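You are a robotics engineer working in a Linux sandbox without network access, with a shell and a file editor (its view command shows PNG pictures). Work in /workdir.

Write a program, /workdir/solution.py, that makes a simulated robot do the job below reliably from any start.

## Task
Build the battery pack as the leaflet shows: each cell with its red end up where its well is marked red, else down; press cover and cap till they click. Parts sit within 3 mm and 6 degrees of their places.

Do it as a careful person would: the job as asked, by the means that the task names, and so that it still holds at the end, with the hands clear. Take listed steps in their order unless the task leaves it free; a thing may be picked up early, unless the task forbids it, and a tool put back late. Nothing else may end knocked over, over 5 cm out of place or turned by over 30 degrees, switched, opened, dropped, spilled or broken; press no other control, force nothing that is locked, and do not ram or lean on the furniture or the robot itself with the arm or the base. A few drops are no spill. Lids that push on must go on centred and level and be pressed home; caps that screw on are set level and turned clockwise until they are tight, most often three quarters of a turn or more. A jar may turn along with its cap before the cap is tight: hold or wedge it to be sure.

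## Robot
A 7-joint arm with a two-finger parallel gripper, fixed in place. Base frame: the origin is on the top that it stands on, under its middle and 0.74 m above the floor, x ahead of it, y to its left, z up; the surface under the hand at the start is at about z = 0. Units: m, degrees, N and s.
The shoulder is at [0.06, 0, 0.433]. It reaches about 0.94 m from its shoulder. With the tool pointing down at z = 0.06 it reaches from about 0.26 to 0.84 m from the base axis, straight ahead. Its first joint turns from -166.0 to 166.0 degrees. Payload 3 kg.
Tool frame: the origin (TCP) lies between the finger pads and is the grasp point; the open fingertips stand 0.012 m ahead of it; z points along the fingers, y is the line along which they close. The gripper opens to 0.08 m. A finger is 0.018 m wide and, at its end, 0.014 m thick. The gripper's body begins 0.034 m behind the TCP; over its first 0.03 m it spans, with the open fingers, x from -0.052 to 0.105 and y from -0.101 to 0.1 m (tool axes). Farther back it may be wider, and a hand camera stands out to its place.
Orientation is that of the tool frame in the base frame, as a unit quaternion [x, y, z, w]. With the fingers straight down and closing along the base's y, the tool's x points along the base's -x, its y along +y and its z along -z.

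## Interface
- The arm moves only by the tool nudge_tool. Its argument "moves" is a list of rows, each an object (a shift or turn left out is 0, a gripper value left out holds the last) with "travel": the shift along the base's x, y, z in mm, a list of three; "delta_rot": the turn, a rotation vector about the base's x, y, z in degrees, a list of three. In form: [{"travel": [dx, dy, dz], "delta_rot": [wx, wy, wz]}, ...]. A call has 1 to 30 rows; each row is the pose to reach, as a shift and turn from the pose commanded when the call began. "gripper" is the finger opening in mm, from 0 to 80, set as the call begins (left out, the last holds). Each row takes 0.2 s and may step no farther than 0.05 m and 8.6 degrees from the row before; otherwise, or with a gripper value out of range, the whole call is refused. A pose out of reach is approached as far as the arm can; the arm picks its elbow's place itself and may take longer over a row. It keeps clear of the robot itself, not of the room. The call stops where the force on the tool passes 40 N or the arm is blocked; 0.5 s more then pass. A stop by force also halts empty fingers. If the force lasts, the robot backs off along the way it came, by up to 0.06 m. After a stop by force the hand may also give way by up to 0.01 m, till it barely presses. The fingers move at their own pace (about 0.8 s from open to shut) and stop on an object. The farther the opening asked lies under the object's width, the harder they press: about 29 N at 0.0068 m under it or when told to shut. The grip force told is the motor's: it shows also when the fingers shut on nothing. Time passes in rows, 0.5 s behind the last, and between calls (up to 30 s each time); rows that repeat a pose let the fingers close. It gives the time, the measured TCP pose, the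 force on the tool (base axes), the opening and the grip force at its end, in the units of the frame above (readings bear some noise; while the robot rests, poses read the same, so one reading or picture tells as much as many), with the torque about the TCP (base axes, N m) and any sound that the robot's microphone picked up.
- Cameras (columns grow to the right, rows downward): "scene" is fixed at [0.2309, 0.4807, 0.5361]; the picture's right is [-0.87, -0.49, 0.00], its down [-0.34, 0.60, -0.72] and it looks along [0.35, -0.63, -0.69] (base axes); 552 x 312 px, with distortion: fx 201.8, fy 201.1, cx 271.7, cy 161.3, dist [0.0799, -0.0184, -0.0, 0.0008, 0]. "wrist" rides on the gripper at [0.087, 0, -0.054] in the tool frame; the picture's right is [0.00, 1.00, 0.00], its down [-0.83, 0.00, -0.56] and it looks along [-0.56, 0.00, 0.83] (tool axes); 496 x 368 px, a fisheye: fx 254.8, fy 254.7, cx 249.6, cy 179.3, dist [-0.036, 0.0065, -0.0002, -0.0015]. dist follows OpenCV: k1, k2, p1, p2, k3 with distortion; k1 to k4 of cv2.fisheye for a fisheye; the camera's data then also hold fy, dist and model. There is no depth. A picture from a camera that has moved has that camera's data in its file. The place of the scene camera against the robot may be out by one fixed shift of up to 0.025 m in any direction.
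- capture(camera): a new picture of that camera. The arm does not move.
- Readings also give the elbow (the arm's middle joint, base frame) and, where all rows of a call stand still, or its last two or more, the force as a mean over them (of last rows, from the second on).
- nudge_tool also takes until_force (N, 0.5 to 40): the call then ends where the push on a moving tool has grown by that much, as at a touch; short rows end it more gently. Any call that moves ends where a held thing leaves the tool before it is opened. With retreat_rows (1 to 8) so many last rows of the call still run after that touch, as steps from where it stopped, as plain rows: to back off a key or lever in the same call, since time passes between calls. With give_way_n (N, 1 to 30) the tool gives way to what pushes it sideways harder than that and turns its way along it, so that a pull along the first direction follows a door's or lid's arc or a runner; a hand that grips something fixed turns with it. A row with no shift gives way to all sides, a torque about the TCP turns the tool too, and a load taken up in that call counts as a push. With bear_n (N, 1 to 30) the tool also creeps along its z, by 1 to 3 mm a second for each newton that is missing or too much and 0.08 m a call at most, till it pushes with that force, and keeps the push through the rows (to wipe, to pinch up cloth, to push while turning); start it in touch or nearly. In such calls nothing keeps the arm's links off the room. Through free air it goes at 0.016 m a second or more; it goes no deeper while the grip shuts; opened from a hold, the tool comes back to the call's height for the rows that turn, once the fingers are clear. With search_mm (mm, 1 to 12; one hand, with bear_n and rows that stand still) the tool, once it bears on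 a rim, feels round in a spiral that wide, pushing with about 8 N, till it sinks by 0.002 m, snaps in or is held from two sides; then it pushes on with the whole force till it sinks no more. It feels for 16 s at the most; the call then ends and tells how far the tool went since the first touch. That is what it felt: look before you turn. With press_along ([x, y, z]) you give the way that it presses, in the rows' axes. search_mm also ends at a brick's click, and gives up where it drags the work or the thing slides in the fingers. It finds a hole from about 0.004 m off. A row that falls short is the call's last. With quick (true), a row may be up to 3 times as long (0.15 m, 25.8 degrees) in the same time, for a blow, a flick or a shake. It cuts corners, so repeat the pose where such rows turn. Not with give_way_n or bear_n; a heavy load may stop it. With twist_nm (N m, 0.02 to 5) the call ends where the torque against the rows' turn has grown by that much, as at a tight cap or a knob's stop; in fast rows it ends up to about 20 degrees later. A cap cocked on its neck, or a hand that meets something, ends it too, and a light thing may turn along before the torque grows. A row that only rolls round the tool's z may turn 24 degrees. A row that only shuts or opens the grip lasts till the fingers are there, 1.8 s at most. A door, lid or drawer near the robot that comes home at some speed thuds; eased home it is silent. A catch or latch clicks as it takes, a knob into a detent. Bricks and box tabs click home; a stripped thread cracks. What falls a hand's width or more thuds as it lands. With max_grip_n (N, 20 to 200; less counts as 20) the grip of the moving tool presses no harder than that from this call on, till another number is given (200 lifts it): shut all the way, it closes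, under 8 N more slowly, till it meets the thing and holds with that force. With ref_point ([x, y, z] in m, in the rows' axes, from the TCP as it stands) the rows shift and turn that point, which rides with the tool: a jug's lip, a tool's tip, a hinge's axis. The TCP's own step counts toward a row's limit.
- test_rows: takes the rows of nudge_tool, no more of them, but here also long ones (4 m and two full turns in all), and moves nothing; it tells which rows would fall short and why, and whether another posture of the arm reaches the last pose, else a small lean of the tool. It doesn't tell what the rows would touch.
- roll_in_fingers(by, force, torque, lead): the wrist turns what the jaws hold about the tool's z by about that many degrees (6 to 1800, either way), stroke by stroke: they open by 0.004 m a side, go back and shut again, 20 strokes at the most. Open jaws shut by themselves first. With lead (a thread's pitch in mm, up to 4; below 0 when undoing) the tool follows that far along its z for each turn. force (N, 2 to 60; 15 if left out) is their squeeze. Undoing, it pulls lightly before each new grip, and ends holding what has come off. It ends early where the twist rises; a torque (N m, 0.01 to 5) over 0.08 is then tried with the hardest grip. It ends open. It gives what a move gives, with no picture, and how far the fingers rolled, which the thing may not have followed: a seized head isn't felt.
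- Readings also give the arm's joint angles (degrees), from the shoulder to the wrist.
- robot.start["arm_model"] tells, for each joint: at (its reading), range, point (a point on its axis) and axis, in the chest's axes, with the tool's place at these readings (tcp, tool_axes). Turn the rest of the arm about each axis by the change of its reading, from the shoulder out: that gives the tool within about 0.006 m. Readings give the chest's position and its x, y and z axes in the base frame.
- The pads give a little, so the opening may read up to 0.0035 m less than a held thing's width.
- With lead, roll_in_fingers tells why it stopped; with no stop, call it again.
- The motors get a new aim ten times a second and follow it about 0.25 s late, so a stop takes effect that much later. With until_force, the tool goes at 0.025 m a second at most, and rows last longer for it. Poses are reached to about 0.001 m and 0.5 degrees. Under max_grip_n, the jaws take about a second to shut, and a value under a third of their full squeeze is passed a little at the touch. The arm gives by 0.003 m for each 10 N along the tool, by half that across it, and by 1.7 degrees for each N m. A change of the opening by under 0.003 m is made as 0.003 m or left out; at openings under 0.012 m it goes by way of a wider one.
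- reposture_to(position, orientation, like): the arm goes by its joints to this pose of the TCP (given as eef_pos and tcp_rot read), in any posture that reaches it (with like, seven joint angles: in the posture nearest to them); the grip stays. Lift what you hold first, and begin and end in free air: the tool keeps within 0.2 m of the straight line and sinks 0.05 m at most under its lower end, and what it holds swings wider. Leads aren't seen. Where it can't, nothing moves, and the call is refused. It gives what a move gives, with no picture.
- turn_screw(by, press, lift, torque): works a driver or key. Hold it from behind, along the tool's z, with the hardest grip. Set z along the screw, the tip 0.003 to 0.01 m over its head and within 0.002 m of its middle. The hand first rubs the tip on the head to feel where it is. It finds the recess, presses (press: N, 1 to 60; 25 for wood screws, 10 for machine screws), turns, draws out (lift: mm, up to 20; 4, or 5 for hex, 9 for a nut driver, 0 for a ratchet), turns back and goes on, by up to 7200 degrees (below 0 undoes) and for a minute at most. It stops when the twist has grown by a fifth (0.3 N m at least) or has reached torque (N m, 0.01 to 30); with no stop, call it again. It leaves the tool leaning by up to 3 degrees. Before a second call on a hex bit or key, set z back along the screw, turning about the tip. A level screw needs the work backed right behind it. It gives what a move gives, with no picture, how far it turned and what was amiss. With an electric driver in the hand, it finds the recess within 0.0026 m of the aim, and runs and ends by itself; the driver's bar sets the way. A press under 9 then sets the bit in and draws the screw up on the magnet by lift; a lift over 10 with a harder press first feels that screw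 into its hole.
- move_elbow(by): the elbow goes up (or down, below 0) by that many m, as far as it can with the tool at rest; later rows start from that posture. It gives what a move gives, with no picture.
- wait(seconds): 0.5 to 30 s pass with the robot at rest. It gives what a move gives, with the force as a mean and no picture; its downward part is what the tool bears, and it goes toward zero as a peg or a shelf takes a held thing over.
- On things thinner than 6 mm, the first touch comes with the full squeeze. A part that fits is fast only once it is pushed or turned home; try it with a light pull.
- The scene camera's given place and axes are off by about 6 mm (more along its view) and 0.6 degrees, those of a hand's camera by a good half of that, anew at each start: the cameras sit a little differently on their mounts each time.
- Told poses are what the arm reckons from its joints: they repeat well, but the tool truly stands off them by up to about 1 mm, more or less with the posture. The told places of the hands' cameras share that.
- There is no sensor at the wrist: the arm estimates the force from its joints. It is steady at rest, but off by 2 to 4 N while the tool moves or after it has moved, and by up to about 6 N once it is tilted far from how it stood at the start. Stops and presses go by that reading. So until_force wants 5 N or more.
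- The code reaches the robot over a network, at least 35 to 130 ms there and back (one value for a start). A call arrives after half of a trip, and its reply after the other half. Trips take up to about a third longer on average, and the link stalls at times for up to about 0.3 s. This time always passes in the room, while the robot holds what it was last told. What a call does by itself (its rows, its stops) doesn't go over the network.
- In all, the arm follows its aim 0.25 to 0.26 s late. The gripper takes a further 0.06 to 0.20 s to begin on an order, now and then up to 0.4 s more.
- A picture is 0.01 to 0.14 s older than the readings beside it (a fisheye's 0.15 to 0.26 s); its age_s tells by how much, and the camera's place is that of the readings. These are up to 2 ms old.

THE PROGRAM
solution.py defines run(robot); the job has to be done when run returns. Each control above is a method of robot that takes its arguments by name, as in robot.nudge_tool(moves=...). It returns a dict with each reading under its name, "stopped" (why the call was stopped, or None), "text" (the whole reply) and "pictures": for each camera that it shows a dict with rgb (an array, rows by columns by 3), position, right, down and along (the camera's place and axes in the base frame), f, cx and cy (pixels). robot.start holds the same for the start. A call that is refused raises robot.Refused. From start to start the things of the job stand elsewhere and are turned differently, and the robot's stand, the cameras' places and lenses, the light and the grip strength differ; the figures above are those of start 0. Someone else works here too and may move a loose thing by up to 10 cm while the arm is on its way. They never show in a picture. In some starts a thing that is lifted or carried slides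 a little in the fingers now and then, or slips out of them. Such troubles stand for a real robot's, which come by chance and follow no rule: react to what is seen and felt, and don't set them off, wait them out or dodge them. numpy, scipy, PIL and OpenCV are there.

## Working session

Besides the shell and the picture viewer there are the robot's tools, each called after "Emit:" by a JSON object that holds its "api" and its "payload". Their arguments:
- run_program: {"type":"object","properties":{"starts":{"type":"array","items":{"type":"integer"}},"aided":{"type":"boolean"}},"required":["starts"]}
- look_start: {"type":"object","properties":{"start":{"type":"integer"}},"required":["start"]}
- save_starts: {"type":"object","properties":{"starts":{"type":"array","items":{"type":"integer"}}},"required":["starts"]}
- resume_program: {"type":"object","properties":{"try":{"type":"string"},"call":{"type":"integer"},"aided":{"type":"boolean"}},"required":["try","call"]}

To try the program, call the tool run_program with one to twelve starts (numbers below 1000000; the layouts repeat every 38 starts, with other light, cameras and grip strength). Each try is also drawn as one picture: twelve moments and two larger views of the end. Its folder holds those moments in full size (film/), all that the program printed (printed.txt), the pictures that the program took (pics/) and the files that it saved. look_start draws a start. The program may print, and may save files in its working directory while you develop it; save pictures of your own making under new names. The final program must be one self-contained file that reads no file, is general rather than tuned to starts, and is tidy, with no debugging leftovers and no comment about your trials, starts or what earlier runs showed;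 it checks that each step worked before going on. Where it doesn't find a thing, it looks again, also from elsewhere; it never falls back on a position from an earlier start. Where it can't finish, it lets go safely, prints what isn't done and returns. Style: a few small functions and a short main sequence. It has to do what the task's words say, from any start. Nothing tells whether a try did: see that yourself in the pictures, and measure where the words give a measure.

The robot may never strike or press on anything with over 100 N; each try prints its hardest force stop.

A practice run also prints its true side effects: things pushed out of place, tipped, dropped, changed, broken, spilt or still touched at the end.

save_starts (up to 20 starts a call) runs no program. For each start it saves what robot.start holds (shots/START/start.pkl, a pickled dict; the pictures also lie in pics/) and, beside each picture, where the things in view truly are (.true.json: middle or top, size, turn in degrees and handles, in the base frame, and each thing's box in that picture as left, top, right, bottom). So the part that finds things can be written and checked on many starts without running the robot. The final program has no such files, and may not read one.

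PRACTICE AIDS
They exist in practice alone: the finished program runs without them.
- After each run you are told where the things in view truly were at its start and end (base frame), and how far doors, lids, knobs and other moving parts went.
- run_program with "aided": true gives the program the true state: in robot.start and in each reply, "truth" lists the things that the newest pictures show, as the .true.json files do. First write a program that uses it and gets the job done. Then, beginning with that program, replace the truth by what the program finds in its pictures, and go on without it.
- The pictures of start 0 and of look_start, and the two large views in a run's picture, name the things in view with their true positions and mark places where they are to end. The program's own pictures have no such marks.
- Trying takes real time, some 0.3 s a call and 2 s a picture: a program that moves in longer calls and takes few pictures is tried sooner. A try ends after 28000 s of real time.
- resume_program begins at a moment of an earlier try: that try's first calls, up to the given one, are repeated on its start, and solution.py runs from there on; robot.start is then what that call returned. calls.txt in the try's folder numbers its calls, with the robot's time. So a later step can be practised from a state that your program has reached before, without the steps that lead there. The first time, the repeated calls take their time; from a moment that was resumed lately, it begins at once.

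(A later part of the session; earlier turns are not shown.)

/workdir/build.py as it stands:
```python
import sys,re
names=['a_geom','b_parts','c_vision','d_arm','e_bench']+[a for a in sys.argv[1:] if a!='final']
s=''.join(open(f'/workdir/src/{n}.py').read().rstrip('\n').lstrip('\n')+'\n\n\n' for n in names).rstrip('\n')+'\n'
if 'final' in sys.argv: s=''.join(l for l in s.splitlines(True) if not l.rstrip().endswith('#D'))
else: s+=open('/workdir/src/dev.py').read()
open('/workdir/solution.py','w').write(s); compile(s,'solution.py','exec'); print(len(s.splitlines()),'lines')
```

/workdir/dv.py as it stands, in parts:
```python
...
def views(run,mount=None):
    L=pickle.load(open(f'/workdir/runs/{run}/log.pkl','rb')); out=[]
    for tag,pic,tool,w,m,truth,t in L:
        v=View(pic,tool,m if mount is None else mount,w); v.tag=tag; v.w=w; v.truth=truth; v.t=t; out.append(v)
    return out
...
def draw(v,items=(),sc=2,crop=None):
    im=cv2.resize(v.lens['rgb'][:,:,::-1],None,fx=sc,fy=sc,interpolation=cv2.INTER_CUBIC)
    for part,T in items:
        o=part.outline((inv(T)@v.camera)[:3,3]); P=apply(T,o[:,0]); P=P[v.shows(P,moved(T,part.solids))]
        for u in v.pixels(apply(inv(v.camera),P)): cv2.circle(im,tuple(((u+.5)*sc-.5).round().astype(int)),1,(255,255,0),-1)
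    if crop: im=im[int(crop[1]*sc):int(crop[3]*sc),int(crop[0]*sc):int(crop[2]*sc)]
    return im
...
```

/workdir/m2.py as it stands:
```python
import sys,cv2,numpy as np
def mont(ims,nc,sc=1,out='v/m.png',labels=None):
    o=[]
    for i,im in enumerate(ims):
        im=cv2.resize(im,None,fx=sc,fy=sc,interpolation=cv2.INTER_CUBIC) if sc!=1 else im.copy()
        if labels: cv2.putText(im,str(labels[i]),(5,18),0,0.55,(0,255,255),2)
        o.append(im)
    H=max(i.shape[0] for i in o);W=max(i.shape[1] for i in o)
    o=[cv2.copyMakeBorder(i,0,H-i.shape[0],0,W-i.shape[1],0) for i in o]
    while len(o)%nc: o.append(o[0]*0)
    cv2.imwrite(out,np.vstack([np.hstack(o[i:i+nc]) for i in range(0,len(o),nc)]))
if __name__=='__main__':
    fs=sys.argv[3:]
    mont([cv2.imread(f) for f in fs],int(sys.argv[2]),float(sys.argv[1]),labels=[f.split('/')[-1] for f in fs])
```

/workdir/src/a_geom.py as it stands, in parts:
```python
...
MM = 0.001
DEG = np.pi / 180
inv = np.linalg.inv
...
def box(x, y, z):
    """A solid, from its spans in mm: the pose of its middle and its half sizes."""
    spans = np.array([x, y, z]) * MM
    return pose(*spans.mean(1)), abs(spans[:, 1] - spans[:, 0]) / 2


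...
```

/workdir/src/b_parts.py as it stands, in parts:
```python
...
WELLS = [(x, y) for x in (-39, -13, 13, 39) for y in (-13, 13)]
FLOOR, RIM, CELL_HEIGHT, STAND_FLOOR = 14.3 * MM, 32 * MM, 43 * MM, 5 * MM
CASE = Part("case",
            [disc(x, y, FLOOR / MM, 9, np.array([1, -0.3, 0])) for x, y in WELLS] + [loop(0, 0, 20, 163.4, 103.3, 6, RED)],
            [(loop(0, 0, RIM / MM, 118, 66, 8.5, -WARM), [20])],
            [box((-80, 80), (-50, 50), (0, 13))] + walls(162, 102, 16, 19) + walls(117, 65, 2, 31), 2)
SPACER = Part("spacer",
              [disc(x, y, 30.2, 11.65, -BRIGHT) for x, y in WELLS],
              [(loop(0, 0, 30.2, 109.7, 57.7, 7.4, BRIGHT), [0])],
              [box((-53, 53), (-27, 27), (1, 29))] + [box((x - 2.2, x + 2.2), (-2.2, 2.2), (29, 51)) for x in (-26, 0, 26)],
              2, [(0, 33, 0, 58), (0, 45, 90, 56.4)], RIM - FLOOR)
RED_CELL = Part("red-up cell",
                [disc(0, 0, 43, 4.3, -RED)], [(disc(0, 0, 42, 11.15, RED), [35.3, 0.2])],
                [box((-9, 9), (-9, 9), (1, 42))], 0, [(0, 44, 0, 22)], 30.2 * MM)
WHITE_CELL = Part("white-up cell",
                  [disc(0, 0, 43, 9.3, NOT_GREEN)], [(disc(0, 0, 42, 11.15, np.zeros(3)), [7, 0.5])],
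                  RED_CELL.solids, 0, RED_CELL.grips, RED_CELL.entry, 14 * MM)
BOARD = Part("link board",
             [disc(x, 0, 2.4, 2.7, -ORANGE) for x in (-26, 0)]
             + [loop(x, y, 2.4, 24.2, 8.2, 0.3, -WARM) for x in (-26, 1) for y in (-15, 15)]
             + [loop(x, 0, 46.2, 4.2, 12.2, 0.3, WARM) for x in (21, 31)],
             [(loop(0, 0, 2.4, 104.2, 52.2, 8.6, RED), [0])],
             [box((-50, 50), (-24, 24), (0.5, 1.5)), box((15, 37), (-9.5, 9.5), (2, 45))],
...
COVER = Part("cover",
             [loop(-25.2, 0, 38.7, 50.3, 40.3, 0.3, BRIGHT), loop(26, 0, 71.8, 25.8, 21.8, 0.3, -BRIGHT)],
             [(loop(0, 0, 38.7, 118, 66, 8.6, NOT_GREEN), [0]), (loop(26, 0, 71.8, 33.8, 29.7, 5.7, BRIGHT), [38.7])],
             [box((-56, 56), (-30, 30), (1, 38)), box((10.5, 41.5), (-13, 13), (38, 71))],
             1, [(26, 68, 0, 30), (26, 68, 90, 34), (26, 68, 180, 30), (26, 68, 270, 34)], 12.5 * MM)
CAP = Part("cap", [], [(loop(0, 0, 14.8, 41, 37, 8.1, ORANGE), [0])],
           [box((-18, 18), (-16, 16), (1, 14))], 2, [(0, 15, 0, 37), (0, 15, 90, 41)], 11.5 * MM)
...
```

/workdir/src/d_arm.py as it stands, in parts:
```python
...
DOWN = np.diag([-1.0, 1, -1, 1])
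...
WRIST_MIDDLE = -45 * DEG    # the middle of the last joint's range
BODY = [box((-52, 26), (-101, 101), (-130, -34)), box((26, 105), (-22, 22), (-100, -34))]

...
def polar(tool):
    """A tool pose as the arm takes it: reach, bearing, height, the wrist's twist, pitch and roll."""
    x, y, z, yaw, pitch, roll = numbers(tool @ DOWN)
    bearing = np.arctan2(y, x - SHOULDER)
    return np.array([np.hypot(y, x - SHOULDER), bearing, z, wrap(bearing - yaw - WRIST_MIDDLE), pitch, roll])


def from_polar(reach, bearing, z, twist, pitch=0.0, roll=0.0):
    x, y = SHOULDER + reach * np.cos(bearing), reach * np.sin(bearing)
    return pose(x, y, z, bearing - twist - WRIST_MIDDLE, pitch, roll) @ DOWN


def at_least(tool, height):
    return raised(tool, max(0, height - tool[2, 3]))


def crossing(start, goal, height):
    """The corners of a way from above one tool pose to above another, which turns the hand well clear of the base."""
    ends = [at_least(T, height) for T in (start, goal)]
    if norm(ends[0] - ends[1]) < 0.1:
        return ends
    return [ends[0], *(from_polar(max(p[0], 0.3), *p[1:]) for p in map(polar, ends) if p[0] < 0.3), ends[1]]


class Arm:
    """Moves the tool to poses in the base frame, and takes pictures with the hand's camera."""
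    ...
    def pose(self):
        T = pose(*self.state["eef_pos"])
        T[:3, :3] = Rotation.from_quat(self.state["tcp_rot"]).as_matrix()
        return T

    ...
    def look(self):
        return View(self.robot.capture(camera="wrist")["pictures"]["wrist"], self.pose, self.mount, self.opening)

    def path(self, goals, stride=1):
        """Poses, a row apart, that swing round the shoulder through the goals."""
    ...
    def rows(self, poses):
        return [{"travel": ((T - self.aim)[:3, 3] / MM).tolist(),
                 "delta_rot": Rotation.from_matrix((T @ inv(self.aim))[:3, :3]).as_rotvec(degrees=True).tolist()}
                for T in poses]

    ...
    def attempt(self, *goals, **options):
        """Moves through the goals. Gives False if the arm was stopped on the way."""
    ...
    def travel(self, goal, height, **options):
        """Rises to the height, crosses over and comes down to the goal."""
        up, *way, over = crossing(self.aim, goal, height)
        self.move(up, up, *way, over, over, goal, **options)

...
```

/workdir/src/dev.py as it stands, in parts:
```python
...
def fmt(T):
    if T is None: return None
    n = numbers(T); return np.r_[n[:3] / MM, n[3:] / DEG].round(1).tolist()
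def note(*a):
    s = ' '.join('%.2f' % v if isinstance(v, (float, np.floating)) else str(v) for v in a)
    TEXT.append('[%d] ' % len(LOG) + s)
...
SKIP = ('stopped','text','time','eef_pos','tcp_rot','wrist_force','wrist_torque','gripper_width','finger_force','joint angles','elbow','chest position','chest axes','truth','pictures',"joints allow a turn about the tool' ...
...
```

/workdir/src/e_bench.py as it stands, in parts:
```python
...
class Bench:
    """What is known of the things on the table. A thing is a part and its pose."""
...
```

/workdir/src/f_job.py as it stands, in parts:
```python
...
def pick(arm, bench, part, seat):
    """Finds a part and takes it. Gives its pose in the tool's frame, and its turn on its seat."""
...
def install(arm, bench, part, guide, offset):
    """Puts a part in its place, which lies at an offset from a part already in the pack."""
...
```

Emit:
{"api": "resume_program", "payload": {"try": "012_start7", "call": 331}}

```text
start 7: the program ran to its end; ended at 659 s after 74 calls; force stops 0; side effects: none; picture: runs/015_start7/film.png
truly, at the start (base frame, m): cell spacer middle [0.579, 0.261, 0.026], turned 136.0 degrees; battery cell middle [0.356, 0.199, 0.022], turned -13.0 degrees; battery cell middle [0.3, 0.095, 0.027], turned 39.0 degrees; battery cell middle [0.487, -0.02, 0.022], turned 37.0 degrees; battery cell middle [0.224, 0.103, 0.027], turned 39.0 degrees; battery cell middle [0.172, -0.089, 0.027], turned 15.0 degrees; battery cell middle [0.097, -0.225, 0.022], turned 36.0 degrees; battery cell middle [0.186, -0.142, 0.027], turned 15.0 degrees; battery cell middle [0.172, -0.246, 0.022], turned 30.0 degrees; link board middle [0.391, -0.124, 0.023], turned 61.0 degrees; battery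 cover middle [0.244, -0.273, 0.036], turned 51.0 degrees; terminal cap middle [0.611, 0.053, 0.008], turned -120.0 degrees; cell stand middle [0.262, 0.099, 0.009], turned -141.0 degrees; battery case middle [0.309, -0.044, 0.021], turned -135.0 degrees
truly, at the end (base frame, m): battery cover middle [0.311, -0.043, 0.068], turned -135.0 degrees; terminal cap middle [0.292, -0.061, 0.1], turned -135.0 degrees; cell stand middle [0.262, 0.099, 0.009], turned -141.0 degrees; battery case middle [0.309, -0.045, 0.021], turned -135.0 degrees; battery pack leaflet middle [0.54, -0.271, 0.133], turned -135.0 degrees; cell stand middle [0.153, -0.122, 0.009], turned -165.0 degrees
45 20 z 14.9 pitch 19.9 F [-2.0, 1.4, 1.0] M [0.06, -0.43, 0.17] [-95.0, -77.6, 123.2, 121.2, 79.6, 68.5, -45.4] stopped in row 20: the force on the tool changed b
45 35 z 15.7 pitch 35.0 F [-1.6, 1.8, 3.7] M [0.09, -0.47, 0.18] [-102.2, -79.6, 123.5, 110.5, 65.5, 80.9, -38.9] stopped in row 19: the force on the tool changed b
45 45 z 15.3 pitch 44.9 F [-1.6, 1.4, 2.7] M [0.04, -0.55, 0.21] [-107.6, -81.9, 124.4, 101.9, 58.3, 89.9, -35.4] stopped in row 20: the force on the tool changed b
45 55 z 16.9 pitch 55.0 F [-1.6, 0.8, 2.9] M [0.2, -0.63, -0.05] [-113.6, -84.1, 126.2, 92.0, 51.5, 99.3, -32.1] stopped in row 19: the force on the tool changed b
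45 65 z 28.1 pitch 64.7 F [-1.4, 1.0, 3.0] M [0.07, -0.61, 0.29] [-119.1, -86.5, 127.6, 82.4, 45.6, 109.6, -30.0] stopped in row 13: the force on the tool changed b
45 75 z 38.8 pitch 75.2 F [-2.9, -1.0, 3.7] M [0.17, -0.94, 0.19] [-126.9, -88.0, 132.5, 71.4, 37.7, 119.4, -26.7] stopped in row 8: the force on the tool changed by
-135 -20 z 14.6 pitch -19.8 F [-2.2, 1.7, 1.0] M [0.15, -0.42, 0.14] [-134.2, -47.4, 158.7, 125.9, 34.7, 34.2, -203.8] stopped in row 20: the force on the tool changed b
-135 -30 z 15.0 pitch -30.0 F [-1.6, 0.9, 2.2] M [0.32, -0.35, 0.01] [-133.2, -51.1, 155.6, 118.6, 30.1, 48.9, -200.2] stopped in row 20: the force on the tool changed b
-135 -40 z 23.3 pitch -39.8 F [-1.1, 0.7, 2.5] M [-0.04, -0.45, 0.14] [-133.4, -54.8, 153.9, 110.7, 26.5, 63.2, -197.5] stopped in row 15: the force on the tool changed b
-135 -50 z 41.8 pitch -50.0 F [-2.0, 0.8, 2.6] M [0.26, -0.58, 0.19] [-134.7, -58.1, 152.9, 102.5, 23.5, 78.2, -196.7] stopped in row 6: the force on the tool changed by
-135 -60 z 60.1 pitch -60.0 F [-2.9, 0.6, 2.0] M [0.1, -0.7, 0.11] [-133.7, -63.4, 149.9, 93.7, 22.9, 92.9, -197.0] stopped in row 17: the force on the tool changed b
-45 45 z 15.2 pitch 44.9 F [-0.2, -0.8, 2.0] M [0.28, 0.16, 0.04] [-81.6, -77.6, 134.2, 129.1, 40.6, 27.3, -83.8] stopped in row 20: the force on the tool changed b
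-45 60 z 22.6 pitch 59.8 F [0.3, -1.1, 2.7] M [0.44, 0.3, -0.17] [-74.9, -86.0, 131.0, 124.5, 28.2, 38.7, -69.7] stopped in row 16: the force on the tool changed b
-45 70 z 33.6 pitch 69.7 F [-0.3, -1.2, 4.4] M [0.48, 0.41, 0.11] [-74.5, -87.2, 130.8, 121.7, 15.6, 45.3, -59.6] stopped in row 11: the force on the tool changed b
-135 45 the arm fell short
-135 55 the arm fell short
```

```bash
cd /workdir; cat > src/x_dbg.py <<'EOF'
def run(robot):
    class A(Arm):
        def __init__(self, robot):
            self.robot, self.state, self.clicks = robot, robot.start, 0; self.aim = self.pose
    arm = A(robot)
    def show(tag): print(tag, arm.state['time'], arm.state['joint angles'], arm.state['elbow'], fmt(arm.pose @ DOWN), np.round(polar(arm.pose)[3] / DEG), arm.state['text'][-200:].split('\n')[-1][:120] if 0 else '', arm.state['stopped'])
    show('start')
    for k in range(2):
        arm.state = robot.move_elbow(by=0.3); show('elbow'); print({k: v for k, v in arm.state.items() if k not in SKIP})
    arm.aim = arm.pose
    p = polar(arm.pose)
    arm.attempt(from_polar(0.42, p[1], 0.2, p[3])); show('out')
    arm.state = robot.move_elbow(by=0.3); show('elbow')
    arm.attempt(from_polar(0.42, p[1], 0.2, 76 * DEG)); show('twist')
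    arm.state = robot.move_elbow(by=0.3); show('elbow')
    p = polar(arm.pose)
    arm.state = robot.reposture_to(position=list(arm.state['eef_pos']), orientation=list(arm.state['tcp_rot']), like=[p[1] / DEG, 10, 0, 140, 0, 30, p[3] / DEG - 45]); show('repos')
EOF
python build.py x_dbg
```

```text
650 lines
```

Emit:
{"api": "resume_program", "payload": {"try": "012_start7", "call": 331}}

```text
start 7: the program ran to its end; ended at 475 s after 7 calls; force stops 0; side effects: none; picture: runs/016_start7/film.png
truly, at the start (base frame, m): cell spacer middle [0.579, 0.261, 0.026], turned 136.0 degrees; battery cell middle [0.356, 0.199, 0.022], turned -13.0 degrees; battery cell middle [0.3, 0.095, 0.027], turned 39.0 degrees; battery cell middle [0.487, -0.02, 0.022], turned 37.0 degrees; battery cell middle [0.224, 0.103, 0.027], turned 39.0 degrees; battery cell middle [0.172, -0.089, 0.027], turned 15.0 degrees; battery cell middle [0.097, -0.225, 0.022], turned 36.0 degrees; battery cell middle [0.186, -0.142, 0.027], turned 15.0 degrees; battery cell middle [0.172, -0.246, 0.022], turned 30.0 degrees; link board middle [0.391, -0.124, 0.023], turned 61.0 degrees; battery cover middle [0.244, -0.273, 0.036], turned 51.0 degrees; terminal cap middle [0.611, 0.053, 0.008], turned -120.0 degrees; cell stand middle [0.262, 0.099, 0.009], turned -141.0 degrees; battery case middle [0.309, -0.044, 0.021], turned -135.0 degrees
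truly, at the end (base frame, m): battery cover middle [0.311, -0.043, 0.068], turned -135.0 degrees; terminal cap middle [0.292, -0.061, 0.1], turned -135.0 degrees; battery pack leaflet middle [0.54, -0.271, 0.133], turned -135.0 degrees; battery case middle [0.309, -0.045, 0.021], turned -135.0 degrees; cell stand middle [0.262, 0.099, 0.009], turned -141.0 degrees; cell stand middle [0.153, -0.122, 0.009], turned -165.0 degrees
start 460.8 [-64.2, -57.9, 86.3, 173.7, 65.2, 56.7, -92.4] [0.018, 0.2741, 0.6051] [291.7, -61.7, 215.0, 44.9, 14.7, -0.1] -15.0  None
elbow 461.7 [-64.2, -57.9, 86.4, 173.7, 65.2, 56.6, -92.4] [0.019, 0.2741, 0.6051] [291.8, -61.9, 214.9, 44.9, 14.7, -0.1] -15.0  None
{'out of reach, approached as far as the arm can': 'row 1'}
elbow 462.6 [-64.2, -57.9, 86.4, 173.7, 65.2, 56.6, -92.4] [0.019, 0.2741, 0.6051] [291.8, -61.9, 214.9, 44.9, 14.7, -0.1] -15.0  None
{'out of reach, approached as far as the arm can': 'row 1'}
out 464.3 [-107.2, -49.6, 101.2, 146.0, 71.8, 51.6, -107.6] [0.2119, 0.216, 0.6262] [466.1, -108.7, 200.4, 45.0, 0.3, -0.0] -15.0  None
elbow 466.2 [-137.4, -12.2, 127.2, 151.5, 24.9, 23.0, -77.9] [0.1889, 0.03, 0.7309] [465.8, -108.5, 200.2, 45.0, 0.2, -0.2] -15.0  None
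twist 469.2 [-120.1, -22.0, 113.0, 149.7, 45.4, 28.7, -1.1] [0.1999, 0.0901, 0.7141] [466.1, -107.8, 200.0, -45.9, -0.3, 0.1] 76.0  None
elbow 470.4 [-135.6, -12.8, 125.6, 151.3, 27.3, 23.6, 11.1] [0.19, 0.0339, 0.7309] [465.7, -108.3, 200.3, -45.6, 0.2, 0.2] 76.0  None
repos 474.9 [-7.3, 6.8, -7.2, 152.7, 3.6, 20.5, 28.1] [0.1761, -0.0249, 0.7371] [465.3, -108.2, 199.9, -45.9, 0.2, 0.4] 76.0  None
```

Emit:
{"api": "resume_program", "payload": {"try": "013_start11", "call": 228}}

```text
start 11: the program ran to its end; ended at 332 s after 8 calls; force stops 0; side effects: none; picture: runs/017_start11/film.png
truly, at the start (base frame, m): cell spacer middle [0.228, 0.383, 0.026], turned 111.0 degrees; battery cell middle [0.302, 0.061, 0.022], turned -29.0 degrees; battery cell middle [0.373, 0.127, 0.027], turned 169.0 degrees; battery cell middle [0.634, 0.405, 0.022], turned 67.0 degrees; battery cell middle [0.415, 0.063, 0.027], turned 169.0 degrees; battery cell middle [0.576, 0.14, 0.027], turned 173.0 degrees; battery cell middle [0.732, 0.246, 0.022], turned 100.0 degrees; battery cell middle [0.583, 0.194, 0.027], turned 173.0 degrees; battery cell middle [0.73, 0.331, 0.022], turned -70.0 degrees; link board middle [0.467, 0.383, 0.023], turned 33.0 degrees; battery cover middle [0.638, 0.307, 0.036], turned 2.0 degrees; terminal cap middle [0.225, 0.261, 0.008], turned 38.0 degrees; battery pack leaflet middle [0.46, 0.574, 0.133], turned 0.0 degrees; battery case middle [0.463, 0.25, 0.021], turned 0.0 degrees; cell stand middle [0.394, 0.095, 0.009], turned -11.0 degrees
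truly, at the end (base frame, m): link board middle [0.459, 0.249, 0.08], turned 0.0 degrees; battery cover middle [0.46, 0.249, 0.068], turned 0.0 degrees; terminal cap middle [0.225, 0.261, 0.008], turned 38.0 degrees; battery case middle [0.462, 0.249, 0.021], turned 0.0 degrees; battery pack leaflet middle [0.46, 0.574, 0.133], turned 0.0 degrees; cell stand middle [0.393, 0.095, 0.009], turned -12.0 degrees; cell stand middle [0.605, 0.164, 0.009], turned -7.0 degrees
start 318.4 [-6.2, 22.5, 44.8, 160.6, -78.4, 16.1, -104.0] [0.24, 0.039, 0.7031] [226.1, 261.1, 130.1, -141.8, -0.3, 0.1] -116.0  None
elbow 320.0 [29.6, 14.9, 13.3, 163.7, -58.7, 4.1, -117.1] [0.1891, 0.0951, 0.7179] [225.9, 260.9, 129.8, -141.8, -0.3, 0.1] -116.0  None
{'out of reach, approached as far as the arm can': 'row 1'}
elbow 321.7 [53.8, 12.8, -1.2, 168.4, -17.5, -0.9, -148.0] [0.15, 0.1201, 0.7229] [225.8, 260.6, 129.7, -141.8, -0.3, 0.1] -116.0  None
{'out of reach, approached as far as the arm can': 'row 1'}
out 322.9 [38.7, 7.0, 17.7, 152.4, -5.4, 21.0, -156.9] [0.135, 0.0932, 0.7371] [285.1, 355.0, 201.0, -141.7, -0.1, -0.1] -116.0  None
elbow 323.8 [38.8, 7.0, 17.7, 152.6, -5.5, 20.7, -156.8] [0.135, 0.0918, 0.737] [284.9, 354.6, 200.6, -141.7, 0.1, -0.2] -116.0  None
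twist 329.8 [61.9, 6.8, -4.1, 152.3, 1.0, 21.2, 30.3] [0.1212, 0.102, 0.737] [285.9, 354.8, 200.5, 26.6, 0.2, -0.2] 76.0  None
elbow 330.6 [61.8, 6.8, -4.0, 152.3, 1.0, 21.2, 30.1] [0.1212, 0.102, 0.737] [285.9, 354.8, 200.5, 26.8, 0.2, -0.2] 76.0  None
repos 331.6 [67.9, 6.9, -9.8, 152.3, 3.0, 21.2, 28.6] [0.1178, 0.1051, 0.7371] [286.0, 354.7, 200.5, 26.8, 0.2, -0.2] 76.0  None
```

```bash
cd /workdir; cat > src/x_drop.py <<'EOF'
def run(robot):
    import random
    arm = Arm(robot)
    bench = Bench(arm)
    rng = random.Random(int(arm.pose[0, 3] * 1e4))
    steps = [(SPACER, CASE, pose(z=FLOOR))]
    cells = [(RED_CELL if w in bench.red_wells else WHITE_CELL, SPACER, pose(w[0] * MM, w[1] * MM)) for w in WELLS]
    rng.shuffle(cells)
    steps += cells + [(BOARD, SPACER, pose(z=CELL_HEIGHT)), (COVER, SPACER, pose(z=RIM - FLOOR)), (CAP, SPACER, pose(0.026, 0, 0.078))]
    for part, guide, offset in steps:
        try:
            if part is SPACER or (not part.turns and rng.random() < 0.3):
                install(arm, bench, part, guide, offset); continue
            seat = dict(bench.pack)[guide] @ offset
            held, turn = pick(arm, bench, part, seat)
            goal = seat @ turn @ inv(held)
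            height = max(0.087 + arm.aim[2, 3], goal[2, 3] + 0.07)
            way = arm.path(crossing(arm.aim, goal, height))
            k = rng.randrange(1, len(way) + 1)
            arm.attempt(*way[:k])
            arm.state = robot.nudge_tool(moves=arm.rows([arm.aim] * 3), gripper=80)
            note('DROP', part.name, k, len(way), fmt(arm.pose)[:3])
            reach, bearing = polar(arm.pose)[:2]
            for twist in (-110, 0, 110):
                arm.travel(from_polar(max(reach, 0.36), bearing, 0.16, twist * DEG), 0.16)
                dropview(arm)
        except Setback as e:
            note('SETBACK', e); arm.aim = arm.pose; arm.attempt(arm.aim, gripper=80); arm.attempt(at_least(arm.aim, 0.18))
def dropview(arm): return arm.look()
EOF
python - <<'EOF'
s=open('/workdir/src/d_arm.py').read()
s=s.replace('BODY = [box((-52, 26), (-101, 101), (-130, -34)), box((26, 105), (-22, 22), (-100, -34))]','''BODY = [box((-26, 26), (-101, 101), (-130, -34)), box((-52, -26), (-101, 101), (-130, -45)),
        box((26, 101), (-22, 22), (-100, -53)), box((60, 88), (-22, 22), (-53, -38))]''')
open('/workdir/src/d_arm.py','w').write(s)
EOF
python build.py f_job x_drop
```

```text
822 lines
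```

Emit:
{"api": "run_program", "payload": {"starts": [12,14,15,16,17,19], "aided": true}}

```text
start 12: the program ran to its end; ended at 339 s after 311 calls; force stops 0; side effects: none; picture: runs/018_start12/film.png
truly, at the start (base frame, m): cell spacer middle [0.333, 0.324, 0.026], turned -11.0 degrees; battery cell middle [0.276, 0.081, 0.027], turned 152.0 degrees; battery cell middle [0.302, 0.128, 0.027], turned 152.0 degrees; battery cell middle [0.271, 0.236, 0.022], turned -96.0 degrees; battery cell middle [0.324, 0.055, 0.027], turned 152.0 degrees; battery cell middle [0.599, 0.058, 0.027], turned -174.0 degrees; battery cell middle [0.731, 0.213, 0.022], turned 87.0 degrees; battery cell middle [0.594, 0.112, 0.027], turned -174.0 degrees; battery cell middle [0.664, 0.222, 0.022], turned 127.0 degrees; link board middle [0.529, 0.344, 0.023], turned 119.0 degrees; battery cover middle [0.495, 0.064, 0.036], turned -75.0 degrees; terminal cap middle [0.178, 0.336, 0.008], turned -81.0 degrees; cell stand middle [0.623, 0.087, 0.009], turned 6.0 degrees; cell stand middle [0.313, 0.092, 0.009], turned -28.0 degrees; battery case middle [0.463, 0.2, 0.021], turned 0.0 degrees
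truly, at the end (base frame, m): cell spacer middle [0.46, 0.2, 0.04], turned -179.0 degrees; battery cell middle [0.355, 0.114, 0.039], turned 145.0 degrees; battery cell middle [0.42, 0.186, 0.036], turned 152.0 degrees; battery cell middle [0.363, 0.269, 0.011], turned -39.0 degrees; battery cell middle [0.427, 0.06, 0.011], turned -118.0 degrees; battery cell middle [0.584, 0.077, 0.028], turned -147.0 degrees; battery cell middle [0.731, 0.213, 0.022], turned 87.0 degrees; battery cell middle [0.499, 0.214, 0.036], turned -174.0 degrees; battery cell middle [0.639, 0.223, 0.022], turned 120.0 degrees; link board middle [0.529, 0.344, 0.023], turned 119.0 degrees; battery cover middle [0.5, 0.077, 0.036], turned -72.0 degrees; terminal cap middle [0.505, 0.404, 0.009], turned 151.0 degrees; battery case middle [0.463, 0.2, 0.021], turned 0.0 degrees; cell stand middle [0.313, 0.092, 0.009], turned -28.0 degrees; battery pack leaflet middle [0.46, 0.524, 0.133], turned 0.0 degrees; cell stand middle [0.622, 0.088, 0.009], turned 6.0 degrees

start 14: the program ran to its end; ended at 372 s after 232 calls; force stops 0; side effects: none; picture: runs/018_start14/film.png
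truly, at the start (base frame, m): cell spacer middle [0.452, 0.091, 0.026], turned -2.0 degrees; battery cell middle [0.275, 0.132, 0.022], turned 47.0 degrees; battery cell middle [0.177, 0.341, 0.027], turned 173.0 degrees; battery cell middle [0.524, 0.303, 0.022], turned 2.0 degrees; battery cell middle [0.224, 0.281, 0.027], turned 173.0 degrees; battery cell middle [0.568, 0.178, 0.027], turned -174.0 degrees; battery cell middle [0.679, 0.142, 0.022], turned 29.0 degrees; battery cell middle [0.562, 0.232, 0.027], turned -174.0 degrees; battery cell middle [0.496, 0.393, 0.022], turned -109.0 degrees; link board middle [0.342, 0.385, 0.023], turned 15.0 degrees; battery cover middle [0.622, 0.378, 0.036], turned 1.0 degrees; terminal cap middle [0.192, 0.415, 0.008], turned 160.0 degrees; battery case middle [0.413, 0.25, 0.021], turned 0.0 degrees; cell stand middle [0.2, 0.311, 0.009], turned -7.0 degrees; battery pack leaflet middle [0.413, 0.574, 0.133], turned -2.0 degrees; cell stand middle [0.592, 0.208, 0.009], turned 6.0 degrees
truly, at the end (base frame, m): cell spacer middle [0.41, 0.249, 0.04], turned 0.0 degrees; battery cell middle [0.177, 0.341, 0.027], turned 173.0 degrees; battery cell middle [0.71, 0.127, 0.011], turned 66.0 degrees; battery cell middle [0.518, 0.21, 0.011], turned 145.0 degrees; link board middle [0.41, 0.248, 0.08], turned 0.0 degrees; battery cover middle [0.469, 0.356, 0.03], turned -14.0 degrees; terminal cap middle [0.462, 0.346, 0.026], turned 76.0 degrees; battery case middle [0.413, 0.249, 0.021], turned 0.0 degrees; cell stand middle [0.59, 0.208, 0.009], turned 6.0 degrees; cell stand middle [0.2, 0.311, 0.009], turned -7.0 degrees; battery pack leaflet middle [0.413, 0.574, 0.133], turned -2.0 degrees; upper drill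 shell middle [0.803, 0.271, 0.015], turned 0.0 degrees

start 15: the program ran to its end; ended at 438 s after 264 calls; force stops 0; side effects: none; picture: runs/018_start15/film.png
truly, at the start (base frame, m): cell spacer middle [0.074, 0.313, 0.026], turned -13.0 degrees; battery cell middle [0.21, 0.236, 0.027], turned 175.0 degrees; battery cell middle [0.215, 0.29, 0.027], turned 175.0 degrees; battery cell middle [0.346, 0.34, 0.022], turned 21.0 degrees; battery cell middle [0.264, 0.231, 0.027], turned 175.0 degrees; battery cell middle [0.552, 0.188, 0.027], turned -179.0 degrees; battery cell middle [0.484, 0.083, 0.022], turned 22.0 degrees; battery cell middle [0.552, 0.242, 0.027], turned -179.0 degrees; battery cell middle [0.534, 0.373, 0.022], turned -65.0 degrees; link board middle [0.238, 0.375, 0.023], turned -165.0 degrees; battery cover middle [0.66, 0.383, 0.036], turned 115.0 degrees; terminal cap middle [0.223, 0.126, 0.008], turned -91.0 degrees; cell stand middle [0.24, 0.261, 0.009], turned -5.0 degrees; battery pack leaflet middle [0.41, 0.574, 0.133], turned 0.0 degrees
truly, at the end (base frame, m): cell spacer middle [0.412, 0.249, 0.04], turned -180.0 degrees; battery cell middle [0.235, 0.255, 0.039], turned 167.0 degrees; battery cell middle [0.372, 0.236, 0.036], turned 144.0 degrees; battery cell middle [0.346, 0.34, 0.022], turned 21.0 degrees; battery cell middle [0.542, 0.406, 0.011], turned 24.0 degrees; battery cell middle [0.398, 0.262, 0.036], turned -149.0 degrees; battery cell middle [0.474, 0.159, 0.022], turned 52.0 degrees; battery cell middle [0.479, 0.316, 0.022], turned -50.0 degrees; link board middle [0.248, 0.371, 0.023], turned -152.0 degrees; battery cover middle [0.473, 0.232, 0.069], turned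 15.0 degrees; terminal cap middle [0.412, -0.014, 0.008], turned 11.0 degrees; battery case middle [0.413, 0.25, 0.021], turned 0.0 degrees; cell stand middle [0.239, 0.26, 0.009], turned -5.0 degrees; cell stand middle [0.578, 0.215, 0.009], turned 1.0 degrees; battery pack leaflet middle [0.41, 0.574, 0.133], turned 0.0 degrees; upper drill shell middle [0.803, 0.27, 0.015], turned 0.0 degrees

start 16: the program ran to its end; ended at 374 s after 240 calls; force stops 0; side effects: none; picture: runs/018_start16/film.png
truly, at the start (base frame, m): cell spacer middle [0.165, 0.372, 0.026], turned 140.0 degrees; battery cell middle [0.397, 0.128, 0.022], turned -154.0 degrees; battery cell middle [0.222, 0.255, 0.027], turned 167.0 degrees; battery cell middle [0.308, 0.403, 0.022], turned -135.0 degrees; battery cell middle [0.262, 0.191, 0.027], turned 167.0 degrees; battery cell middle [0.554, 0.117, 0.027], turned 156.0 degrees; battery cell middle [0.727, 0.113, 0.022], turned -145.0 degrees; battery cell middle [0.576, 0.166, 0.027], turned 156.0 degrees; battery cell middle [0.727, 0.238, 0.022], turned 6.0 degrees; link board middle [0.466, 0.39, 0.023], turned 105.0 degrees; battery cover middle [0.624, 0.373, 0.036], turned -70.0 degrees; terminal cap middle [0.455, 0.127, 0.008], turned 68.0 degrees; cell stand middle [0.589, 0.131, 0.009], turned -24.0 degrees
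truly, at the end (base frame, m): cell spacer middle [0.462, 0.249, 0.04], turned 0.0 degrees; battery cell middle [0.448, 0.236, 0.036], turned -124.0 degrees; battery cell middle [0.252, 0.261, 0.039], turned 162.0 degrees; battery cell middle [0.5, 0.236, 0.036], turned -105.0 degrees; battery cell middle [0.474, 0.235, 0.036], turned 168.0 degrees; battery cell middle [0.552, 0.116, 0.027], turned 156.0 degrees; battery cell middle [0.474, 0.262, 0.036], turned -147.0 degrees; battery cell middle [0.448, 0.262, 0.036], turned -174.0 degrees; battery cell middle [0.688, 0.25, 0.022], turned -2.0 degrees; link board middle [0.484, 0.322, 0.049], turned 74.0 degrees; battery cover middle [0.552, 0.394, 0.036], turned -110.0 degrees; terminal cap middle [0.456, 0.127, 0.008], turned 68.0 degrees; battery case middle [0.463, 0.249, 0.021], turned 0.0 degrees; cell stand middle [0.588, 0.13, 0.009], turned -24.0 degrees; cell stand middle [0.242, 0.223, 0.009], turned -13.0 degrees; upper drill shell middle [0.853, 0.27, 0.015], turned 0.0 degrees

start 17: the program ran to its end; ended at 386 s after 238 calls; force stops 0; side effects: none; picture: runs/018_start17/film.png
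truly, at the start (base frame, m): cell spacer middle [0.266, 0.073, 0.026], turned 131.0 degrees; battery cell middle [0.252, -0.205, 0.022], turned -75.0 degrees; battery cell middle [0.311, -0.066, 0.027], turned 141.0 degrees; battery cell middle [0.44, -0.029, 0.022], turned 44.0 degrees; battery cell middle [0.319, -0.142, 0.027], turned 141.0 degrees; battery cell middle [0.512, -0.391, 0.027], turned 157.0 degrees; battery cell middle [0.356, -0.364, 0.022], turned -34.0 degrees; battery cell middle [0.533, -0.341, 0.027], turned 157.0 degrees; battery cell middle [0.692, -0.272, 0.022], turned -47.0 degrees; link board middle [0.284, -0.298, 0.023], turned -171.0 degrees; battery cover middle [0.583, -0.21, 0.036], turned -36.0 degrees; terminal cap middle [0.372, -0.014, 0.008], turned -53.0 degrees; battery case middle [0.433, -0.221, 0.021], turned -45.0 degrees; battery pack leaflet middle [0.678, -0.005, 0.133], turned -44.0 degrees; cell stand middle [0.315, -0.104, 0.009], turned -39.0 degrees; cell stand middle [0.547, -0.377, 0.009], turned -23.0 degrees
truly, at the end (base frame, m): cell spacer middle [0.431, -0.22, 0.04], turned 135.0 degrees; battery cell middle [0.348, -0.277, 0.022], turned 114.0 degrees; battery cell middle [0.432, -0.239, 0.036], turned 155.0 degrees; battery cell middle [0.418, -0.17, 0.066], turned -23.0 degrees; battery cell middle [0.431, -0.202, 0.036], turned -172.0 degrees; battery cell middle [0.395, -0.203, 0.036], turned 171.0 degrees; battery cell middle [0.45, -0.257, 0.036], turned 34.0 degrees; battery cell middle [0.518, -0.284, 0.011], turned 40.0 degrees; battery cell middle [0.468, -0.239, 0.036], turned 11.0 degrees; link board middle [0.468, -0.305, 0.026], turned -92.0 degrees; battery cover middle [0.586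, -0.172, 0.03], turned -70.0 degrees; terminal cap middle [0.422, -0.098, 0.008], turned -46.0 degrees; cell stand middle [0.315, -0.104, 0.009], turned -39.0 degrees; battery case middle [0.433, -0.222, 0.021], turned -45.0 degrees; battery pack leaflet middle [0.678, -0.005, 0.133], turned -44.0 degrees; cell stand middle [0.547, -0.377, 0.009], turned -24.0 degrees

start 19: the program ran to its end; ended at 409 s after 245 calls; force stops 0; side effects: none; picture: runs/018_start19/film.png
truly, at the start (base frame, m): cell spacer middle [0.253, 0.355, 0.026], turned -160.0 degrees; battery cell middle [0.213, 0.25, 0.022], turned 79.0 degrees; battery cell middle [0.004, 0.365, 0.027], turned -140.0 degrees; battery cell middle [-0.003, 0.479, 0.022], turned 104.0 degrees; battery cell middle [0.08, 0.358, 0.027], turned -140.0 degrees; battery cell middle [0.357, 0.535, 0.027], turned -128.0 degrees; battery cell middle [0.311, 0.47, 0.022], turned -86.0 degrees; battery cell middle [0.315, 0.569, 0.027], turned -128.0 degrees; battery cell middle [0.196, 0.692, 0.022], turned 166.0 degrees; link board middle [0.133, 0.579, 0.023], turned -129.0 degrees; battery cover middle [0.29, 0.713, 0.036], turned 131.0 degrees; terminal cap middle [-0.09, 0.342, 0.008], turned -80.0 degrees; cell stand middle [0.042, 0.362, 0.009], turned 40.0 degrees; battery pack leaflet middle [-0.072, 0.672, 0.133], turned 43.0 degrees; battery case middle [0.186, 0.468, 0.021], turned 45.0 degrees
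truly, at the end (base frame, m): cell spacer middle [0.186, 0.467, 0.04], turned -135.0 degrees; battery cell middle [0.003, 0.365, 0.027], turned -140.0 degrees; battery cell middle [0.271, 0.407, 0.011], turned 142.0 degrees; battery cell middle [0.319, 0.391, 0.011], turned -131.0 degrees; battery cell middle [0.286, 0.518, 0.011], turned -165.0 degrees; battery cell middle [0.196, 0.569, 0.022], turned 142.0 degrees; link board middle [0.073, 0.594, 0.016], turned 92.0 degrees; battery cover middle [0.199, 0.511, 0.086], turned 61.0 degrees; terminal cap middle [-0.07, 0.338, 0.008], turned -32.0 degrees; cell stand middle [0.042, 0.361, 0.009], turned 40.0 degrees; battery pack leaflet middle [-0.072, 0.672, 0.133], turned 43.0 degrees; battery case middle [0.186, 0.469, 0.021], turned 45.0 degrees
```

```bash
cd /workdir; grep -h "DROP\|SETBACK\|held thing" runs/018*/notes.txt | cut -c1-110 | awk '{printf "%s; ", $0} END {print ""}' | fold -w 220; cat > t17.py <<'EOF'
from dv import *
import re
ims=[];lab=[]
for s in sys.argv[1:]:
    V=views('018_start'+s)
    for l in open(f'runs/018_start{s}/notes.txt'):
        m=re.match(r'\[(\d+)\] DROP (\S+)',l)
        if m: i=int(m.group(1)); ims.append(draw(V[i+1],[],1,(115,50,385,290))); lab.append(f'{s}/{i} {m.group(2)}')
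mont(ims,5,labels=lab)
EOF
python t17.py 12 14 15
```

```text
[18]    mv t=93 {} err [-91.4  37.3   0.2] the held thing left the tool; the commanded pose is now the measure; [18] SETBACK stopped in row 7: the held thing left the tool; the commanded pose is now the measured one; [31
] DROP white-up cell 4 8 [376.2, 86.6, 136.3]; [37]    mv t=182 {} err [ 39.1 -46.3   0.4] the held thing left the tool; the commanded pose is now the measur; [37] DROP white-up cell 6 10 [578.3, 84.7, 136.6]; [43] DROP 
red-up cell 3 10 [639.7, 224.2, 131.1]; [50] DROP red-up cell 5 12 [354.8, 115.2, 136.3]; [52] SETBACK the arm fell short; [52] SETBACK the red-up cell is out of reach; [52] SETBACK the link board is out of reach; [55] D
ROP cover 1 13 [502.2, 38.6, 101.8]; [61] DROP cap 12 15 [408.3, 266.6, 176.8]; [23] DROP white-up cell 2 7 [561.5, 232.3, 135.4]; [34] DROP red-up cell 8 8 [449.6, 236.7, 131.0]; [45] DROP red-up cell 1 11 [679.2, 142.5
, 88.0]; [51] DROP white-up cell 3 5 [522.8, 244.2, 136.6]; [62] DROP link board 7 7 [435.2, 247.4, 169.6]; [68] DROP cover 7 9 [505.9, 292.6, 169.6]; [74] DROP cap 10 11 [408.2, 281.6, 177.0]; [19] DROP red-up cell 2 6 
[345.9, 340.7, 130.5]; [25] DROP red-up cell 4 6 [479.9, 316.1, 131.0]; [31] DROP red-up cell 6 10 [474.2, 160.5, 130.9]; [38] DROP red-up cell 4 15 [233.8, 255.5, 135.9]; [49] DROP white-up cell 5 7 [372.0, 258.9, 135.8
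]; [60] DROP white-up cell 7 7 [372.2, 235.6, 136.0]; [67] DROP link board 4 24 [225.1, 367.4, 169.1]; [73] DROP cover 16 18 [465.7, 268.9, 170.4]; [81] DROP cap 19 19 [406.4, 236.3, 176.9]; [83] SETBACK the arm fell sho
rt; [28] DROP white-up cell 1 6 [553.5, 116.7, 92.1]; [44] DROP red-up cell 3 10 [688.1, 249.6, 130.6]; [50] DROP white-up cell 3 8 [252.4, 261.0, 135.7]; [61] DROP link board 10 17 [481.0, 331.1, 170.0]; [67] DROP cover
 6 12 [585.5, 314.7, 170.4]; [73] DROP cap 3 13 [455.8, 127.1, 136.7]; [23] DROP white-up cell 4 5 [490.4, -271.8, 136.0]; [34] DROP red-up cell 12 12 [449.9, -257.1, 130.4]; [40] DROP red-up cell 6 9 [353.9, -231.8, 130
.7]; [51] DROP red-up cell 11 12 [419.0, -169.7, 131.3]; [57] DROP red-up cell 10 12 [467.5, -237.9, 131.1]; [63] DROP link board 12 19 [366.4, -281.8, 169.5]; [69] DROP cover 6 7 [487.6, -240.8, 171.1]; [75] DROP cap 7 
11 [423.1, -97.7, 177.1]; [23] DROP white-up cell 4 6 [256.9, 519.5, 135.9]; [29] DROP red-up cell 7 12 [227.6, 466.6, 131.2]; [35] DROP white-up cell 3 8 [321.8, 522.4, 136.1]; [46] DROP red-up cell 5 8 [195.3, 570.1, 1
30.5]; [52] DROP white-up cell 1 7 [3.2, 365.2, 92.4]; [58] DROP white-up cell 7 7 [203.7, 505.3, 135.5]; [65] DROP link board 20 25 [186.6, 503.9, 169.0]; [71] DROP cover 12 14 [217.4, 530.8, 169.5]; [78] DROP cap 1 13 
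[-90.5, 341.1, 55.3]; 
```

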